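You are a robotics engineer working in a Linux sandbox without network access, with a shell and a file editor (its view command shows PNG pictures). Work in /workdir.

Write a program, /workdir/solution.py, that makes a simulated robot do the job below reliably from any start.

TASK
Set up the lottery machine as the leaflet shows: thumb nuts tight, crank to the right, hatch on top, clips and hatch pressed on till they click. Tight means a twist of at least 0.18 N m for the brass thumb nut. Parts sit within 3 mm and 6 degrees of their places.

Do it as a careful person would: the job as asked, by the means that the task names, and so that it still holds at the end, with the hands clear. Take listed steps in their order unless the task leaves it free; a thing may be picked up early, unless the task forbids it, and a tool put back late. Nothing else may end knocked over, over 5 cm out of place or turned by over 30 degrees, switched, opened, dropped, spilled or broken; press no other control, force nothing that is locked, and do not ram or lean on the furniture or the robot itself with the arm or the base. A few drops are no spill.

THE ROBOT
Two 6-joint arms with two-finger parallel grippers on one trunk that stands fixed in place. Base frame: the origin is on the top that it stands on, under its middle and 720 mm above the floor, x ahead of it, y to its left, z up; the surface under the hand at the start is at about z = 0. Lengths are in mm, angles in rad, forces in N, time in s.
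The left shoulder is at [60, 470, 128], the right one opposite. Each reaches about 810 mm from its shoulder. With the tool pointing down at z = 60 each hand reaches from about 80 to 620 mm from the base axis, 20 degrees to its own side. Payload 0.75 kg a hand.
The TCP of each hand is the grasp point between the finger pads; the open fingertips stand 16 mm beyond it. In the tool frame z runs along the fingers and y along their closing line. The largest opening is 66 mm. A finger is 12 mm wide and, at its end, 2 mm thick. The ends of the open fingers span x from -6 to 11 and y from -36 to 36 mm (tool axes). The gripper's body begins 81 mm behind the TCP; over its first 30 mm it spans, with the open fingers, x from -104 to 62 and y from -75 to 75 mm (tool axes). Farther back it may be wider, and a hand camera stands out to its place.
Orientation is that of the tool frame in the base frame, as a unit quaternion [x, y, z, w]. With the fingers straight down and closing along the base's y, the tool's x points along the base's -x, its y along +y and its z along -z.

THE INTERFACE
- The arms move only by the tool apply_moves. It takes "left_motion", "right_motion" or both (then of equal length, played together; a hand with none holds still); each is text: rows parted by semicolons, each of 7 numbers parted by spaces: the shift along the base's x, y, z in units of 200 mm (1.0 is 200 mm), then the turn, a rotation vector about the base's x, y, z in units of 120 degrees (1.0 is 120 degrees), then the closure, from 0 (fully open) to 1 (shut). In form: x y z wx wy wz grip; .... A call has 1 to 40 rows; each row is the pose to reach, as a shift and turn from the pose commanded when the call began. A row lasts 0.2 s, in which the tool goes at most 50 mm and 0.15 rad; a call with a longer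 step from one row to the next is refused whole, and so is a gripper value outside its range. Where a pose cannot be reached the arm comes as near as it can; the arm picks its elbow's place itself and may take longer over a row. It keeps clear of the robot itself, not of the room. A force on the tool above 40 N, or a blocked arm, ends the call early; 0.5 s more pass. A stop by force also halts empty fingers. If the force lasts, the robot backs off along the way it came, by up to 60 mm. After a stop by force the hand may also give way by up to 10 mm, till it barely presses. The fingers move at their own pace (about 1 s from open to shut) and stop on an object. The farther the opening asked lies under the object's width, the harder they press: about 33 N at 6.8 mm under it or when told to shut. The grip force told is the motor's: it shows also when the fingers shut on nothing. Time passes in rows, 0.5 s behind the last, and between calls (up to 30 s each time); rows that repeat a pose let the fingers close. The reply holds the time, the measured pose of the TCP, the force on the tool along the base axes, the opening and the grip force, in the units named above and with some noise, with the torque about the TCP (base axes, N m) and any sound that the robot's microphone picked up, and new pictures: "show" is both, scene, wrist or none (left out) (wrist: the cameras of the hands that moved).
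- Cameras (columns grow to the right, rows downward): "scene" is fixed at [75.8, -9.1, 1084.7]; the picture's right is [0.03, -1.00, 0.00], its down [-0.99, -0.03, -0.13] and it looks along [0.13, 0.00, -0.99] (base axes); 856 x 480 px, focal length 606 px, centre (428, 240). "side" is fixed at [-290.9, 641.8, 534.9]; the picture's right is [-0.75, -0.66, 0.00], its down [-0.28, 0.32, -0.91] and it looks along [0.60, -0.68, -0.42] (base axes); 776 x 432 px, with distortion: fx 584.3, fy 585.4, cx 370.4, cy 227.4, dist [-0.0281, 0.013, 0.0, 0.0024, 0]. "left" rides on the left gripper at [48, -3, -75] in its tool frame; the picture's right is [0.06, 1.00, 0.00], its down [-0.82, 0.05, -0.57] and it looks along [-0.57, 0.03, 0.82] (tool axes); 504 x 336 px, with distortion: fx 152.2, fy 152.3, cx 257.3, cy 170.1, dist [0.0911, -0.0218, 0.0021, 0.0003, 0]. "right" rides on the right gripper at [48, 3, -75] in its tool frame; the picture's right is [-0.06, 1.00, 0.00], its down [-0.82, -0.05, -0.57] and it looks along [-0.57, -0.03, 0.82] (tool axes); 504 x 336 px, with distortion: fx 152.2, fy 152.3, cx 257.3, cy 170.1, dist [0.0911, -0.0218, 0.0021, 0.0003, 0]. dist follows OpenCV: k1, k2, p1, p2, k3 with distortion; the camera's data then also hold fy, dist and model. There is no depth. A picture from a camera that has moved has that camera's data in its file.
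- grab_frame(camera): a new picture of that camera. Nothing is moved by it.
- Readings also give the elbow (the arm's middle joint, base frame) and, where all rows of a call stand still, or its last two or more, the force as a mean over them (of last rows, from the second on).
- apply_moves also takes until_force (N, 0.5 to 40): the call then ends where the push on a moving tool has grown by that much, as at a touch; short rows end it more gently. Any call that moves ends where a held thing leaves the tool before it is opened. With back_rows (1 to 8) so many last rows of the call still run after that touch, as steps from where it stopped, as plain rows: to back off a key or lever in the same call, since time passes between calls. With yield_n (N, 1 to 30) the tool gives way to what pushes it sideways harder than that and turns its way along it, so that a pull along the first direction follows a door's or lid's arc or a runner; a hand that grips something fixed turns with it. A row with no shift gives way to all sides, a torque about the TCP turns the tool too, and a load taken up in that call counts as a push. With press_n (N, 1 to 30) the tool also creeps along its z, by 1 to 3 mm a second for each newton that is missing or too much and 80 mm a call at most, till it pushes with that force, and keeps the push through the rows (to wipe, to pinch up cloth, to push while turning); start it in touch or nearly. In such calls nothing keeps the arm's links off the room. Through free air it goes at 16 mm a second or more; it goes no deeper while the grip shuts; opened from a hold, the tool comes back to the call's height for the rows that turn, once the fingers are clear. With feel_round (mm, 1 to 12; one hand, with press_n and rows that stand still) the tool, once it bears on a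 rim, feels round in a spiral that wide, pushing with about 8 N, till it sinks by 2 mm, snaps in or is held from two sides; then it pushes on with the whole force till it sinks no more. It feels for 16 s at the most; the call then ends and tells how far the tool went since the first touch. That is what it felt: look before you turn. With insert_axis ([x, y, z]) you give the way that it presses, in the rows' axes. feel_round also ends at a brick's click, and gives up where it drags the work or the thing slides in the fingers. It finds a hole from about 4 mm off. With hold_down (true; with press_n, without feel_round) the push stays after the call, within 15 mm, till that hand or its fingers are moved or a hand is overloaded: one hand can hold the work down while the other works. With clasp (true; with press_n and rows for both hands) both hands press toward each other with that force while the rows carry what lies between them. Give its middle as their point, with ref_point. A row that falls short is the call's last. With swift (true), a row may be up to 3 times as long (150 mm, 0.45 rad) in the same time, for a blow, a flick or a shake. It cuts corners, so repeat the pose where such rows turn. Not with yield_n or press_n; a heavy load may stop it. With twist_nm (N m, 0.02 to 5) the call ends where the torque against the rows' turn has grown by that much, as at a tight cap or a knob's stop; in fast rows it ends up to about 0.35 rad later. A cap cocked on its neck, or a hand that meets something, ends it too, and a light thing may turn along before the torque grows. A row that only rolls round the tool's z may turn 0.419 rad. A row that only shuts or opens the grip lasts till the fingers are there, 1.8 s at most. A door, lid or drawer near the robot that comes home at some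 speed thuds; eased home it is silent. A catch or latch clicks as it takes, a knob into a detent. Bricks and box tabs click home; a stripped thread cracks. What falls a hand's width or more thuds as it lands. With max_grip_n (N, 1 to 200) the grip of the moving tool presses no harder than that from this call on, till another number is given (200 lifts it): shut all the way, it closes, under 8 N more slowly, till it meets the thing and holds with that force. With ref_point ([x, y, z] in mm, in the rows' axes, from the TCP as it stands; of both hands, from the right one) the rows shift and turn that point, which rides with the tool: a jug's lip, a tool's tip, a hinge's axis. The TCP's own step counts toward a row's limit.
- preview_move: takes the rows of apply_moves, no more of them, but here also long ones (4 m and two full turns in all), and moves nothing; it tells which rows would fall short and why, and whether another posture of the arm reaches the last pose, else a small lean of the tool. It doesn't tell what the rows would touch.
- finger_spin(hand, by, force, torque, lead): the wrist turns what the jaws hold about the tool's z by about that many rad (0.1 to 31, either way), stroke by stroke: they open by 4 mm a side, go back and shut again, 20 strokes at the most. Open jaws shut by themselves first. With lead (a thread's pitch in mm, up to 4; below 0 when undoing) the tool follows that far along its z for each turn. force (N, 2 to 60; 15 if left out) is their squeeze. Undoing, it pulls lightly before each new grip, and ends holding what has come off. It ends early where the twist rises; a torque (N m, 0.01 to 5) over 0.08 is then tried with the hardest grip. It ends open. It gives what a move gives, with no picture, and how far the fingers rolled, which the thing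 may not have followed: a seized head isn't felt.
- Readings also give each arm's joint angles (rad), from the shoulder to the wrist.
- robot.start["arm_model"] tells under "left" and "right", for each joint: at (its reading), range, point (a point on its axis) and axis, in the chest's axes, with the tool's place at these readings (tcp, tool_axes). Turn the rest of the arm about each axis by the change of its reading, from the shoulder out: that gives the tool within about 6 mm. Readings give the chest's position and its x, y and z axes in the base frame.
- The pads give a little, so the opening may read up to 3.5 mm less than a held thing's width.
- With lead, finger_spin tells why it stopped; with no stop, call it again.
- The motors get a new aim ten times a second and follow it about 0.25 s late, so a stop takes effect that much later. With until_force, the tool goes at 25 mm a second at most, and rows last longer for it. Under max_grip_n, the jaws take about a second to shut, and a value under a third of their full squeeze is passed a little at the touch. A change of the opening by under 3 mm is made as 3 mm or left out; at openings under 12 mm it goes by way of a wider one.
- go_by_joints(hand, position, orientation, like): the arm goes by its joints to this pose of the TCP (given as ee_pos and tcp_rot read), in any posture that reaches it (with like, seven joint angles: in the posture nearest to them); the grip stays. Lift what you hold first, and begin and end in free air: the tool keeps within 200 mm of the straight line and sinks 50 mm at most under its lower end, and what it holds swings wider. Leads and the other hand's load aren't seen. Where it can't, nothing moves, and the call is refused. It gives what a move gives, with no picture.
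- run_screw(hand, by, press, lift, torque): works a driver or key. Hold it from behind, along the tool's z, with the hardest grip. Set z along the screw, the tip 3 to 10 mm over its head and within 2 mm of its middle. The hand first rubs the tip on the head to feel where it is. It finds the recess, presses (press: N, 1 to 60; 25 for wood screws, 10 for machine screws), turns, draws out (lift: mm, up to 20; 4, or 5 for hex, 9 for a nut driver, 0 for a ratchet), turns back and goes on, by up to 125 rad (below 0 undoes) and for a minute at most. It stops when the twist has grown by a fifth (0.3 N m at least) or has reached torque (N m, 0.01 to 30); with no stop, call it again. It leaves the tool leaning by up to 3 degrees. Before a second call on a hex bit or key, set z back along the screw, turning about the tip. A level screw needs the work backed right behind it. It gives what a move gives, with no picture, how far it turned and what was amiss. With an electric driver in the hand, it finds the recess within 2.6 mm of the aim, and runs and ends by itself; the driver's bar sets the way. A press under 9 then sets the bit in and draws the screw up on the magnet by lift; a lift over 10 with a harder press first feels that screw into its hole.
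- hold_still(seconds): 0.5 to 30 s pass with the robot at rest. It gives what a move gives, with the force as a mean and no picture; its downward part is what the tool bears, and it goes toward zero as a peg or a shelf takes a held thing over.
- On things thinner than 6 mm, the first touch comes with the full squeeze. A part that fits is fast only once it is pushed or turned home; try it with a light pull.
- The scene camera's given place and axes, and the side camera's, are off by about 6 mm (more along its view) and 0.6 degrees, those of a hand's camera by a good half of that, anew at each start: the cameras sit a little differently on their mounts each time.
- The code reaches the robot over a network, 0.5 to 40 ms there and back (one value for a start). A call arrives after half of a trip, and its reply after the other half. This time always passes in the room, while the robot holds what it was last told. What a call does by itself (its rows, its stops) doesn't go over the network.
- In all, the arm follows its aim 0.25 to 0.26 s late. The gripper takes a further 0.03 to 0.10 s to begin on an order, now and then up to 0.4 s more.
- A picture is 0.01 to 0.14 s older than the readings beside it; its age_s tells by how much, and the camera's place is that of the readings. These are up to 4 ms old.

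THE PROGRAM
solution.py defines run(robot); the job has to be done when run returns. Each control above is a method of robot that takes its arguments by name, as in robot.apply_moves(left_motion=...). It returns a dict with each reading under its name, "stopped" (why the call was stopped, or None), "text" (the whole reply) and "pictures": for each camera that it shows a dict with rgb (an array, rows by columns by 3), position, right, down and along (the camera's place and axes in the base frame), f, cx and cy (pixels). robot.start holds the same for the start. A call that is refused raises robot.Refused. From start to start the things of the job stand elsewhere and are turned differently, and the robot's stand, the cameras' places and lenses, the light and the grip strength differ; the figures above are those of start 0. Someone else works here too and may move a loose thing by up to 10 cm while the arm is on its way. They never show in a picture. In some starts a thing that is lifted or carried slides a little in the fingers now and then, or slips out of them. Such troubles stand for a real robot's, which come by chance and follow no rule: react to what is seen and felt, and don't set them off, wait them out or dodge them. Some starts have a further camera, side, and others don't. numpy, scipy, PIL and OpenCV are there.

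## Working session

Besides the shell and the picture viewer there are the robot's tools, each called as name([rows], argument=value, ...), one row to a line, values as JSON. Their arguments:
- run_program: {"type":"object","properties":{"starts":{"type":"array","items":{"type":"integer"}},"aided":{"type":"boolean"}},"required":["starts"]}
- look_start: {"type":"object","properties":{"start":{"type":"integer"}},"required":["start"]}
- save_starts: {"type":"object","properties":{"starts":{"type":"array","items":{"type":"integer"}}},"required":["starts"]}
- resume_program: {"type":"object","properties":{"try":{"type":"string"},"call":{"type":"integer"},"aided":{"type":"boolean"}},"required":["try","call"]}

Start 0 reads:
time_s: 0.0
left_ee_pos: [347.4, 232.9, 238.9]
left_tcp_rot: [0.002, 1.0, 0.007, -0.008]
left_contact_force: [0.3, -0.8, 0.6]
left_moment: [-0.04, 0.0, -0.03]
left_grip_width: 66.0
left_finger_force: 0.1
left_joint angles: [0.689, 0.059, 0.0, 1.463, 0.0, 1.642, 0.686]
left_elbow: [120.2, 421.2, 424.0]
right_ee_pos: [337.8, -95.9, 214.9]
right_tcp_rot: [-0.004, 1.0, -0.008, -0.006]
right_contact_force: [0.0, -0.7, 0.2]
right_moment: [-0.03, -0.01, -0.02]
right_grip_width: 66.0
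right_finger_force: 0.1
right_joint angles: [0.932, 0.401, 0.0, 1.056, 0.002, 1.703, 0.923]
right_elbow: [163.0, -331.9, 380.9]
chest position: [-0.1, -0.2, 128.0]
chest axes: [[1.0, -0.0004, 0.0], [0.0004, 1.0, 0.0], [0.0, 0.0, 1.0]]
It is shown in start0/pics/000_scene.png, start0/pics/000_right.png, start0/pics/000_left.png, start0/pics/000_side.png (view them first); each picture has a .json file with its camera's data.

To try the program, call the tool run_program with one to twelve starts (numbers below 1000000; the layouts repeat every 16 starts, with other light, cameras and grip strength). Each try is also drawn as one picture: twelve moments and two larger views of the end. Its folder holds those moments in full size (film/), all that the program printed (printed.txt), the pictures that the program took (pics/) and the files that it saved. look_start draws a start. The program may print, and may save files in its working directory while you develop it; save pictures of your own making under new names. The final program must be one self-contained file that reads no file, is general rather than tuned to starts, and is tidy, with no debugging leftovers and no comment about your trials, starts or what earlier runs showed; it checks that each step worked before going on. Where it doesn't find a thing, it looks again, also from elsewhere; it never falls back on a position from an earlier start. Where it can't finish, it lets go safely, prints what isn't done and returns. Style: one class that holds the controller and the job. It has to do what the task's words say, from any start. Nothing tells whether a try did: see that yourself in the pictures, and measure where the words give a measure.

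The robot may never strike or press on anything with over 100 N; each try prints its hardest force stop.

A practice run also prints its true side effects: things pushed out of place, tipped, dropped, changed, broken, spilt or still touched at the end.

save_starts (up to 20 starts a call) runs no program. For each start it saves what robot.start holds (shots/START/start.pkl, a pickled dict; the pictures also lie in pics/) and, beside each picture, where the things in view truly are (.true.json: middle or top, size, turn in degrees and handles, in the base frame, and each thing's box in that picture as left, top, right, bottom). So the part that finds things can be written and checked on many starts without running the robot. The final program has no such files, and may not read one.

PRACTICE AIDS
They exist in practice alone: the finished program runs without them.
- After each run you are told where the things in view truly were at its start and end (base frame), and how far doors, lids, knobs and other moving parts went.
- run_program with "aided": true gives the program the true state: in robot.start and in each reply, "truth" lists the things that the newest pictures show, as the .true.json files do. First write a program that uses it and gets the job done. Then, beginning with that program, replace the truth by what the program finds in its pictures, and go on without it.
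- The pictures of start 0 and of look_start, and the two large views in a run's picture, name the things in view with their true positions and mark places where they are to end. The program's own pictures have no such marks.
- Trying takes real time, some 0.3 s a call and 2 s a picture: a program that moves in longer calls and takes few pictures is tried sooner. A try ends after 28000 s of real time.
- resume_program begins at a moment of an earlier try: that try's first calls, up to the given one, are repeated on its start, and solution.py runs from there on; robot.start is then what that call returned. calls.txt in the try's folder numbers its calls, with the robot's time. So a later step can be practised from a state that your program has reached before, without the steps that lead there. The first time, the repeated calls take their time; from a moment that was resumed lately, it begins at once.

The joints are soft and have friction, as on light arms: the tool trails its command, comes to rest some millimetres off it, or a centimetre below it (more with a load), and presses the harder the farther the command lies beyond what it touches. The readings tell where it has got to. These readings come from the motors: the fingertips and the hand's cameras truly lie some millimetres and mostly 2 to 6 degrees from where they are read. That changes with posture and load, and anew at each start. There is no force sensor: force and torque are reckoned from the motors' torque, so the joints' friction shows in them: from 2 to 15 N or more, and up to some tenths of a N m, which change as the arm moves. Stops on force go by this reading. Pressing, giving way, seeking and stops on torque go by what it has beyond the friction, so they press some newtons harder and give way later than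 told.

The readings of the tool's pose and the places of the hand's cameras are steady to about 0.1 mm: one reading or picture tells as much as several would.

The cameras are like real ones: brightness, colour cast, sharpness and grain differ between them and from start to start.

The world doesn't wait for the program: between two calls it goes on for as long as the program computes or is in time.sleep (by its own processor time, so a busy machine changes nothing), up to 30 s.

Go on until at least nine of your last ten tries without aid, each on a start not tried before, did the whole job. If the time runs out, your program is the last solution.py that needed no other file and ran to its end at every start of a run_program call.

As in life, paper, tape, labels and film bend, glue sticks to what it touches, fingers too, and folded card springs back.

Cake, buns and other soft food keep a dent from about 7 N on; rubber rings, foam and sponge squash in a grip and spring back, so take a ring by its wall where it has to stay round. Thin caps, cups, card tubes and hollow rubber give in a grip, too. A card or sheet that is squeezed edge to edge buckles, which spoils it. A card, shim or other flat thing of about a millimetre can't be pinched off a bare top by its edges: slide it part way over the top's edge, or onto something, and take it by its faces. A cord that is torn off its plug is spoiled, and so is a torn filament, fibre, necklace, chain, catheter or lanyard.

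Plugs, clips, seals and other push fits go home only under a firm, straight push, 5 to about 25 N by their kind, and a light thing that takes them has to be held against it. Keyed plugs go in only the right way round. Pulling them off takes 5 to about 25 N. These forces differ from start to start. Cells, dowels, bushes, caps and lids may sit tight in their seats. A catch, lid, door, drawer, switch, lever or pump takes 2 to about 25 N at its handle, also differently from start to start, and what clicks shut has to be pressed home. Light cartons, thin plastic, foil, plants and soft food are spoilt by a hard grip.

```bash
cd /workdir; ls -laR . | head -60; cat start0/pics/*.json
```

```text
.:
total 16
drwxr-xr-x  4 agent agent 4096 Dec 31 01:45 .
drwxr-xr-x 22 root  root  4096 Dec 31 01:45 ..
drwxr-xr-x  2 agent agent 4096 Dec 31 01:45 pics
drwxr-xr-x  3 agent agent 4096 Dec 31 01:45 start0

./pics:
total 8
drwxr-xr-x 2 agent agent 4096 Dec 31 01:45 .
drwxr-xr-x 4 agent agent 4096 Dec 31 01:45 ..

./start0:
total 12
drwxr-xr-x 3 agent agent 4096 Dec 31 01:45 .
drwxr-xr-x 4 agent agent 4096 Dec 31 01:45 ..
drwxr-xr-x 2 agent agent 4096 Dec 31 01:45 pics

./start0/pics:
total 1664
drwxr-xr-x 2 agent agent   4096 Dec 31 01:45 .
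drwxr-xr-x 3 agent agent   4096 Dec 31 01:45 ..
-rw-r--r-- 1 agent agent    273 Jan  1  1970 000_left.json
-rw-r--r-- 1 agent agent 266031 Jan  1  1970 000_left.png
-rw-r--r-- 1 agent agent    275 Jan  1  1970 000_right.json
-rw-r--r-- 1 agent agent 249659 Jan  1  1970 000_right.png
-rw-r--r-- 1 agent agent    190 Jan  1  1970 000_scene.json
-rw-r--r-- 1 agent agent 649951 Jan  1  1970 000_scene.png
-rw-r--r-- 1 agent agent    270 Jan  1  1970 000_side.json
-rw-r--r-- 1 agent agent 511454 Jan  1  1970 000_side.png
{"position": [300.1, 229.6, 315.2], "right": [-0.0566, 0.9983, 0.0131], "down": [0.8253, 0.0394, 0.5632], "along": [0.5618, 0.0427, -0.8262], "f": 152.2, "cx": 257.3, "cy": 170.1, "fy": 152.3, "dist": [0.0911, -0.0218, 0.0021, 0.0003, 0], "model": "radial", "age_s": 0.028}{"position": [290.2, -90.8, 289.7], "right": [0.0523, 0.9985, -0.0171], "down": [0.8233, -0.0334, 0.5666], "along": [0.5652, -0.0438, -0.8238], "f": 152.2, "cx": 257.3, "cy": 170.1, "fy": 152.3, "dist": [0.0911, -0.0218, 0.0021, 0.0003, 0], "model": "radial", "age_s": 0.023}{"position": [75.8, -9.1, 1084.7], "right": [0.0253, -0.9997, 0.0], "down": [-0.9907, -0.025, -0.134], "along": [0.134, 0.0034, -0.991], "f": 605.5, "cx": 428.0, "cy": 240.0, "age_s": 0.045}{"position": [-290.9, 641.8, 534.9], "right": [-0.7537, -0.6572, 0.0], "down": [-0.2782, 0.3191, -0.906], "along": [0.5954, -0.6829, -0.4233], "f": 584.3, "cx": 370.4, "cy": 227.4, "fy": 585.4, "dist": [-0.0281, 0.013, 0.0, 0.0024, 0], "model": "radial", "age_s": 0.039}
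```

View /workdir/start0/pics/000_scene.png

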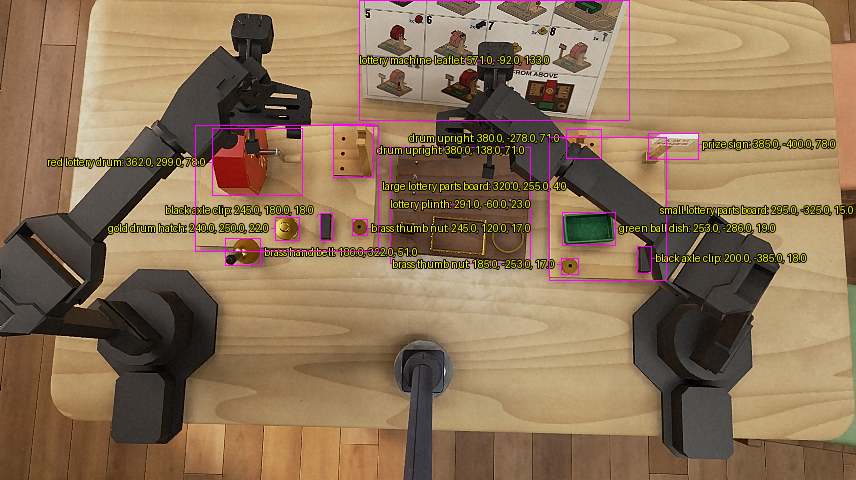

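View /workdir/start0/pics/000_right.png

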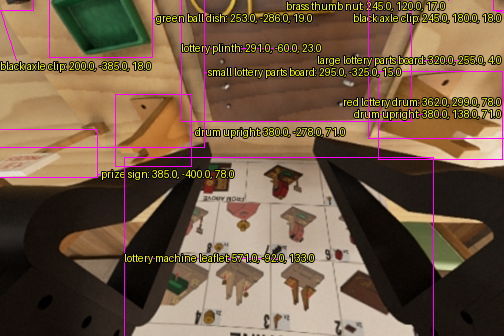

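View /workdir/start0/pics/000_left.png

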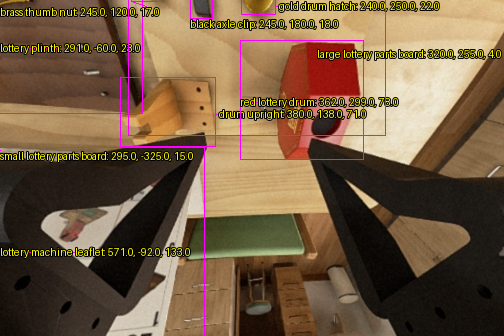

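View /workdir/start0/pics/000_side.png

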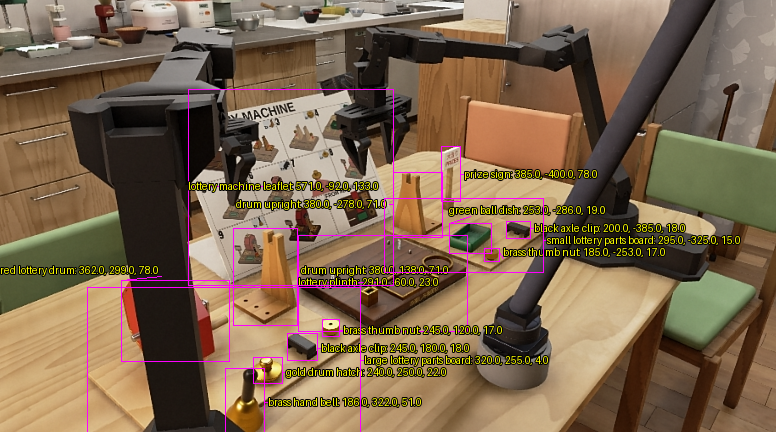

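save_starts(starts=[0,1,2,3,4,5,6,7,8,9,10,11,12,13,14,15])

```text
shots/0: start.pkl, pics/000_scene.true.json, pics/000_right.true.json, pics/000_left.true.json, pics/000_side.true.json
shots/1: start.pkl, pics/000_scene.true.json, pics/000_right.true.json, pics/000_left.true.json, pics/000_side.true.json
shots/2: start.pkl, pics/000_scene.true.json, pics/000_right.true.json, pics/000_left.true.json, pics/000_side.true.json
shots/3: start.pkl, pics/000_scene.true.json, pics/000_right.true.json, pics/000_left.true.json, pics/000_side.true.json
shots/4: start.pkl, pics/000_scene.true.json, pics/000_right.true.json, pics/000_left.true.json, pics/000_side.true.json
shots/5: start.pkl, pics/000_scene.true.json, pics/000_right.true.json, pics/000_left.true.json, pics/000_side.true.json
shots/6: start.pkl, pics/000_scene.true.json, pics/000_right.true.json, pics/000_left.true.json, pics/000_side.true.json
shots/7: start.pkl, pics/000_scene.true.json, pics/000_right.true.json, pics/000_left.true.json, pics/000_side.true.json
shots/8: start.pkl, pics/000_scene.true.json, pics/000_right.true.json, pics/000_left.true.json, pics/000_side.true.json
shots/9: start.pkl, pics/000_scene.true.json, pics/000_right.true.json, pics/000_left.true.json, pics/000_side.true.json
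shots/10: start.pkl, pics/000_scene.true.json, pics/000_right.true.json, pics/000_left.true.json, pics/000_side.true.json
shots/11: start.pkl, pics/000_scene.true.json, pics/000_right.true.json, pics/000_left.true.json, pics/000_side.true.json
shots/12: start.pkl, pics/000_scene.true.json, pics/000_right.true.json, pics/000_left.true.json, pics/000_side.true.json
shots/13: start.pkl, pics/000_scene.true.json, pics/000_right.true.json, pics/000_left.true.json, pics/000_side.true.json
shots/14: start.pkl, pics/000_scene.true.json, pics/000_right.true.json, pics/000_left.true.json, pics/000_side.true.json
shots/15: start.pkl, pics/000_scene.true.json, pics/000_right.true.json, pics/000_left.true.json, pics/000_side.true.json
```

```bash
cd /workdir; nproc; free -g; python3 -V; python3 -c "import cv2, scipy, numpy; print(cv2.__version__, scipy.__version__, numpy.__version__)"; pip list 2>/dev/null | head -50
```

```text
2
               total        used        free      shared  buff/cache   available
Mem:               3           0           3           0           0           3
Swap:              0           0           0
Python 3.13.15
4.12.0 1.16.1 2.3.5
```

```bash
cd /workdir; ls shots/0 shots/0/pics; cat shots/0/pics/000_scene.true.json; echo; python3 -c "
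import pickle
d=pickle.load(open('shots/0/start.pkl','rb'))
for k,v in d.items():
    if k=='pictures':
        for c,p in v.items(): print(c,{a:(b if a!='rgb' else b.shape) for a,b in p.items()})
    else: print(k,':',v)
"
```

```text
shots/0:
pics
start.pkl

shots/0/pics:
000_left.json
000_left.png
000_left.true.json
000_right.json
000_right.png
000_right.true.json
000_scene.json
000_scene.png
000_scene.true.json
000_side.json
000_side.png
000_side.true.json
{"time_s": 0.0, "things": [{"name": "lottery plinth", "centre": [291.0, -60.0, 23.0], "size": [240.0, 190.0, 46.0], "yaw": -93.0, "tilt": 0, "foot_top_z": [0.0, 46.0], "box": [390, 147, 530, 263]}, {"name": "drum upright", "centre": [380.0, 138.0, 71.0], "size": [70.0, 80.0, 125.0], "yaw": 90.0, "tilt": 0, "foot_top_z": [8.0, 133.0], "box": [333, 124, 373, 177]}, {"name": "drum upright", "centre": [380.0, -278.0, 71.0], "size": [70.0, 80.0, 125.0], "yaw": -90.0, "tilt": 0, "foot_top_z": [8.0, 133.0], "box": [566, 129, 601, 158]}, {"name": "red lottery drum", "centre": [362.0, 299.0, 78.0], "size": [146.0, 140.0, 140.0], "yaw": -90.0, "tilt": 0, "foot_top_z": [8.0, 148.0], "box": [212, 128, 302, 195]}, {"name": "green ball dish", "centre": [253.0, -286.0, 19.0], "size": [86.0, 52.0, 22.0], "yaw": -85.0, "tilt": 0, "foot_top_z": [8.0, 30.0], "box": [562, 212, 615, 245]}, {"name": "prize sign", "centre": [385.0, -400.0, 78.0], "size": [60.0, 8.0, 140.0], "yaw": -90.0, "tilt": 0, "foot_top_z": [8.0, 148.0], "box": [648, 133, 698, 159]}, {"name": "brass hand bell", "centre": [186.0, 322.0, 51.0], "size": [48.0, 48.0, 94.0], "yaw": 81.0, "tilt": 17, "foot_top_z": [-1.0, 104.0], "box": [225, 238, 260, 265]}, {"name": "brass thumb nut", "centre": [245.0, 120.0, 17.0], "size": [27.0, 27.0, 17.0], "yaw": -90.0, "tilt": 0, "foot_top_z":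 [8.0, 25.0], "box": [352, 219, 367, 235]}, {"name": "black axle clip", "centre": [245.0, 180.0, 18.0], "size": [18.0, 45.0, 19.0], "yaw": -90.0, "tilt": 0, "foot_top_z": [8.0, 27.0], "box": [320, 213, 332, 240]}, {"name": "brass thumb nut", "centre": [185.0, -253.0, 17.0], "size": [27.0, 27.0, 17.0], "yaw": -35.0, "tilt": 0, "foot_top_z": [8.0, 25.0], "box": [561, 258, 578, 274]}, {"name": "black axle clip", "centre": [200.0, -385.0, 18.0], "size": [18.0, 45.0, 19.0], "yaw": -90.0, "tilt": 0, "foot_top_z": [8.0, 27.0], "box": [637, 246, 651, 273]}, {"name": "gold drum hatch", "centre": [240.0, 250.0, 22.0], "size": [42.0, 42.0, 28.0], "yaw": -90.0, "tilt": 0, "foot_top_z": [8.0, 36.0], "box": [275, 217, 299, 240]}, {"name": "large lottery parts board", "centre": [320.0, 255.0, 4.0], "size": [320.0, 230.0, 8.0], "yaw": -90.0, "tilt": 0, "foot_top_z": [0.0, 8.0], "box": [195, 125, 378, 251]}, {"name": "lottery machine leaflet", "centre": [571.0, -92.0, 133.0], "size": [420.0, 193.0, 265.0], "yaw": -94.0, "tilt": 0, "foot_top_z": [0.0, 265.0], "box": [359, 0, 629, 120]}, {"name": "small lottery parts board", "centre": [295.0, -325.0, 15.0], "size": [210.0, 260.0, 30.0], "yaw": -90.0, "tilt": 0, "foot_top_z": [0.0, 30.0], "box": [549, 137, 666, 280]}]}
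stopped : None
text : time_s: 0.0
left_ee_pos: [347.4, 232.9, 238.9]
left_tcp_rot: [0.002, 1.0, 0.007, -0.008]
left_contact_force: [0.3, -0.8, 0.6]
left_moment: [-0.04, 0.0, -0.03]
left_grip_width: 66.0
left_finger_force: 0.1
left_joint angles: [0.689, 0.059, 0.0, 1.463, 0.0, 1.642, 0.686]
left_elbow: [120.2, 421.2, 424.0]
right_ee_pos: [337.8, -95.9, 214.9]
right_tcp_rot: [-0.004, 1.0, -0.008, -0.006]
right_contact_force: [0.0, -0.7, 0.2]
right_moment: [-0.03, -0.01, -0.02]
right_grip_width: 66.0
right_finger_force: 0.1
right_joint angles: [0.932, 0.401, 0.0, 1.056, 0.002, 1.703, 0.923]
right_elbow: [163.0, -331.9, 380.9]
chest position: [-0.1, -0.2, 128.0]
chest axes: [[1.0, -0.0004, 0.0], [0.0004, 1.0, 0.0], [0.0, 0.0, 1.0]]
time_s : 0.0
left_ee_pos : [347.4, 232.9, 238.9]
left_tcp_rot : [0.002, 1.0, 0.007, -0.008]
left_contact_force : [0.3, -0.8, 0.6]
left_moment : [-0.04, 0.0, -0.03]
left_grip_width : 66.0
left_finger_force : 0.1
left_joint angles : [0.689, 0.059, 0.0, 1.463, 0.0, 1.642, 0.686]
left_elbow : [120.2, 421.2, 424.0]
right_ee_pos : [337.8, -95.9, 214.9]
right_tcp_rot : [-0.004, 1.0, -0.008, -0.006]
right_contact_force : [0.0, -0.7, 0.2]
right_moment : [-0.03, -0.01, -0.02]
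right_grip_width : 66.0
right_finger_force : 0.1
right_joint angles : [0.932, 0.401, 0.0, 1.056, 0.002, 1.703, 0.923]
right_elbow : [163.0, -331.9, 380.9]
chest position : [-0.1, -0.2, 128.0]
chest axes : [[1.0, -0.0004, 0.0], [0.0004, 1.0, 0.0], [0.0, 0.0, 1.0]]
scene {'position': array([  75.8,   -9.1, 1084.7]), 'right': array([ 0.0253, -0.9997,  0.    ]), 'down': array([-0.9907, -0.025 , -0.134 ]), 'along': array([ 0.134 ,  0.0034, -0.991 ]), 'f': 605.5, 'cx': 428.0, 'cy': 240.0, 'age_s': 0.045, 'rgb': (480, 856, 3)}
right {'position': array([290.2, -90.8, 289.7]), 'right': array([ 0.0523,  0.9985, -0.0171]), 'down': array([ 0.8233, -0.0334,  0.5666]), 'along': array([ 0.5652, -0.0438, -0.8238]), 'f': 152.2, 'cx': 257.3, 'cy': 170.1, 'fy': 152.3, 'dist': array([ 0.0911, -0.0218,  0.0021,  0.0003,  0.    ]), 'model': 'radial', 'age_s': 0.023, 'rgb': (336, 504, 3)}
left {'position': array([300.1, 229.6, 315.2]), 'right': array([-0.0566,  0.9983,  0.0131]), 'down': array([0.8253, 0.0394, 0.5632]), 'along': array([ 0.5618,  0.0427, -0.8262]), 'f': 152.2, 'cx': 257.3, 'cy': 170.1, 'fy': 152.3, 'dist': array([ 0.0911, -0.0218,  0.0021,  0.0003,  0.    ]), 'model': 'radial', 'age_s': 0.028, 'rgb': (336, 504, 3)}
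side {'position': array([-290.9,  641.8,  534.9]), 'right': array([-0.7537, -0.6572,  0.    ]), 'down': array([-0.2782,  0.3191, -0.906 ]), 'along': array([ 0.5954, -0.6829, -0.4233]), 'f': 584.3, 'cx': 370.4, 'cy': 227.4, 'fy': 585.4, 'dist': array([-0.0281,  0.013 ,  0.    ,  0.0024,  0.    ]), 'model': 'radial', 'age_s': 0.039, 'rgb': (432, 776, 3)}
arm_model : {'left': {'at': [0.68958, 0.05899, 0.0, 1.46276, 0.0, 1.64201, 0.68609], 'range': [[-3.05433, 3.05433], [-1.81514, 1.22173], [0.0, 0.0], [0.03491, 3.10669], [-3.05433, 3.05433], [-1.8326, 2.19911], [-3.05433, 3.05433]], 'point': [[60.0, 470.0, -48.0], [60.0, 470.0, 0.0], [60.0, 470.0, 0.0], [119.5, 420.9, 296.0], [273.6, 293.8, 305.8], [350.7, 230.3, 310.7], [348.9, 231.8, 206.0]], 'axis': [[0.0, 0.0, -1.0], [0.6363, 0.7715, 0.0], [0.0, 0.0, 0.0], [0.6363, 0.7715, 0.0], [-0.7705, 0.6355, -0.049], [0.6363, 0.7715, 0.0], [0.0171, -0.0141, 0.9998]], 'slides': [False, False, False, False, False, False, False], 'tcp': [347.3, 233.1, 111.0], 'tool_axes': [[-0.9999, 0.0027, 0.0163], [0.003, 0.9999, 0.0141], [-0.0163, 0.0141, -0.9998]]}, 'right': {'at': [0.93201, 0.40195, 0.0, 1.05662, 0.00157, 1.70327, 0.9238], 'range': [[-3.05433, 3.05433], [-1.81514, 1.22173], [0.0, 0.0], [0.03491, 3.10669], [-3.05433, 3.05433], [-1.8326, 2.19911], [-3.05433, 3.05433]], 'point': [[60.0, -470.0, -48.0], [60.0, -470.0, 0.0], [60.0, -470.0, 0.0], [162.6, -331.8, 252.8], [281.1, -172.2, 275.3], [340.4, -92.5, 286.5], [339.0, -94.1, 181.7]], 'axis': [[0.0, 0.0, 1.0], [-0.8028, 0.5962, 0.0], [0.0, 0.0, 0.0], [-0.8028, 0.5962, 0.0], [0.5925, 0.7978, 0.1121], [-0.8029, 0.5961, 0.0016], [-0.0133, -0.0153, -0.9998]], 'slides': [False, False, False, False, False, False, False], 'tcp': [337.8, -95.5, 86.8], 'tool_axes': [[-0.9999, -0.0076, 0.0126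], [-0.0078, 0.9999, -0.0152], [-0.0125, -0.0153, -0.9998]]}}
```

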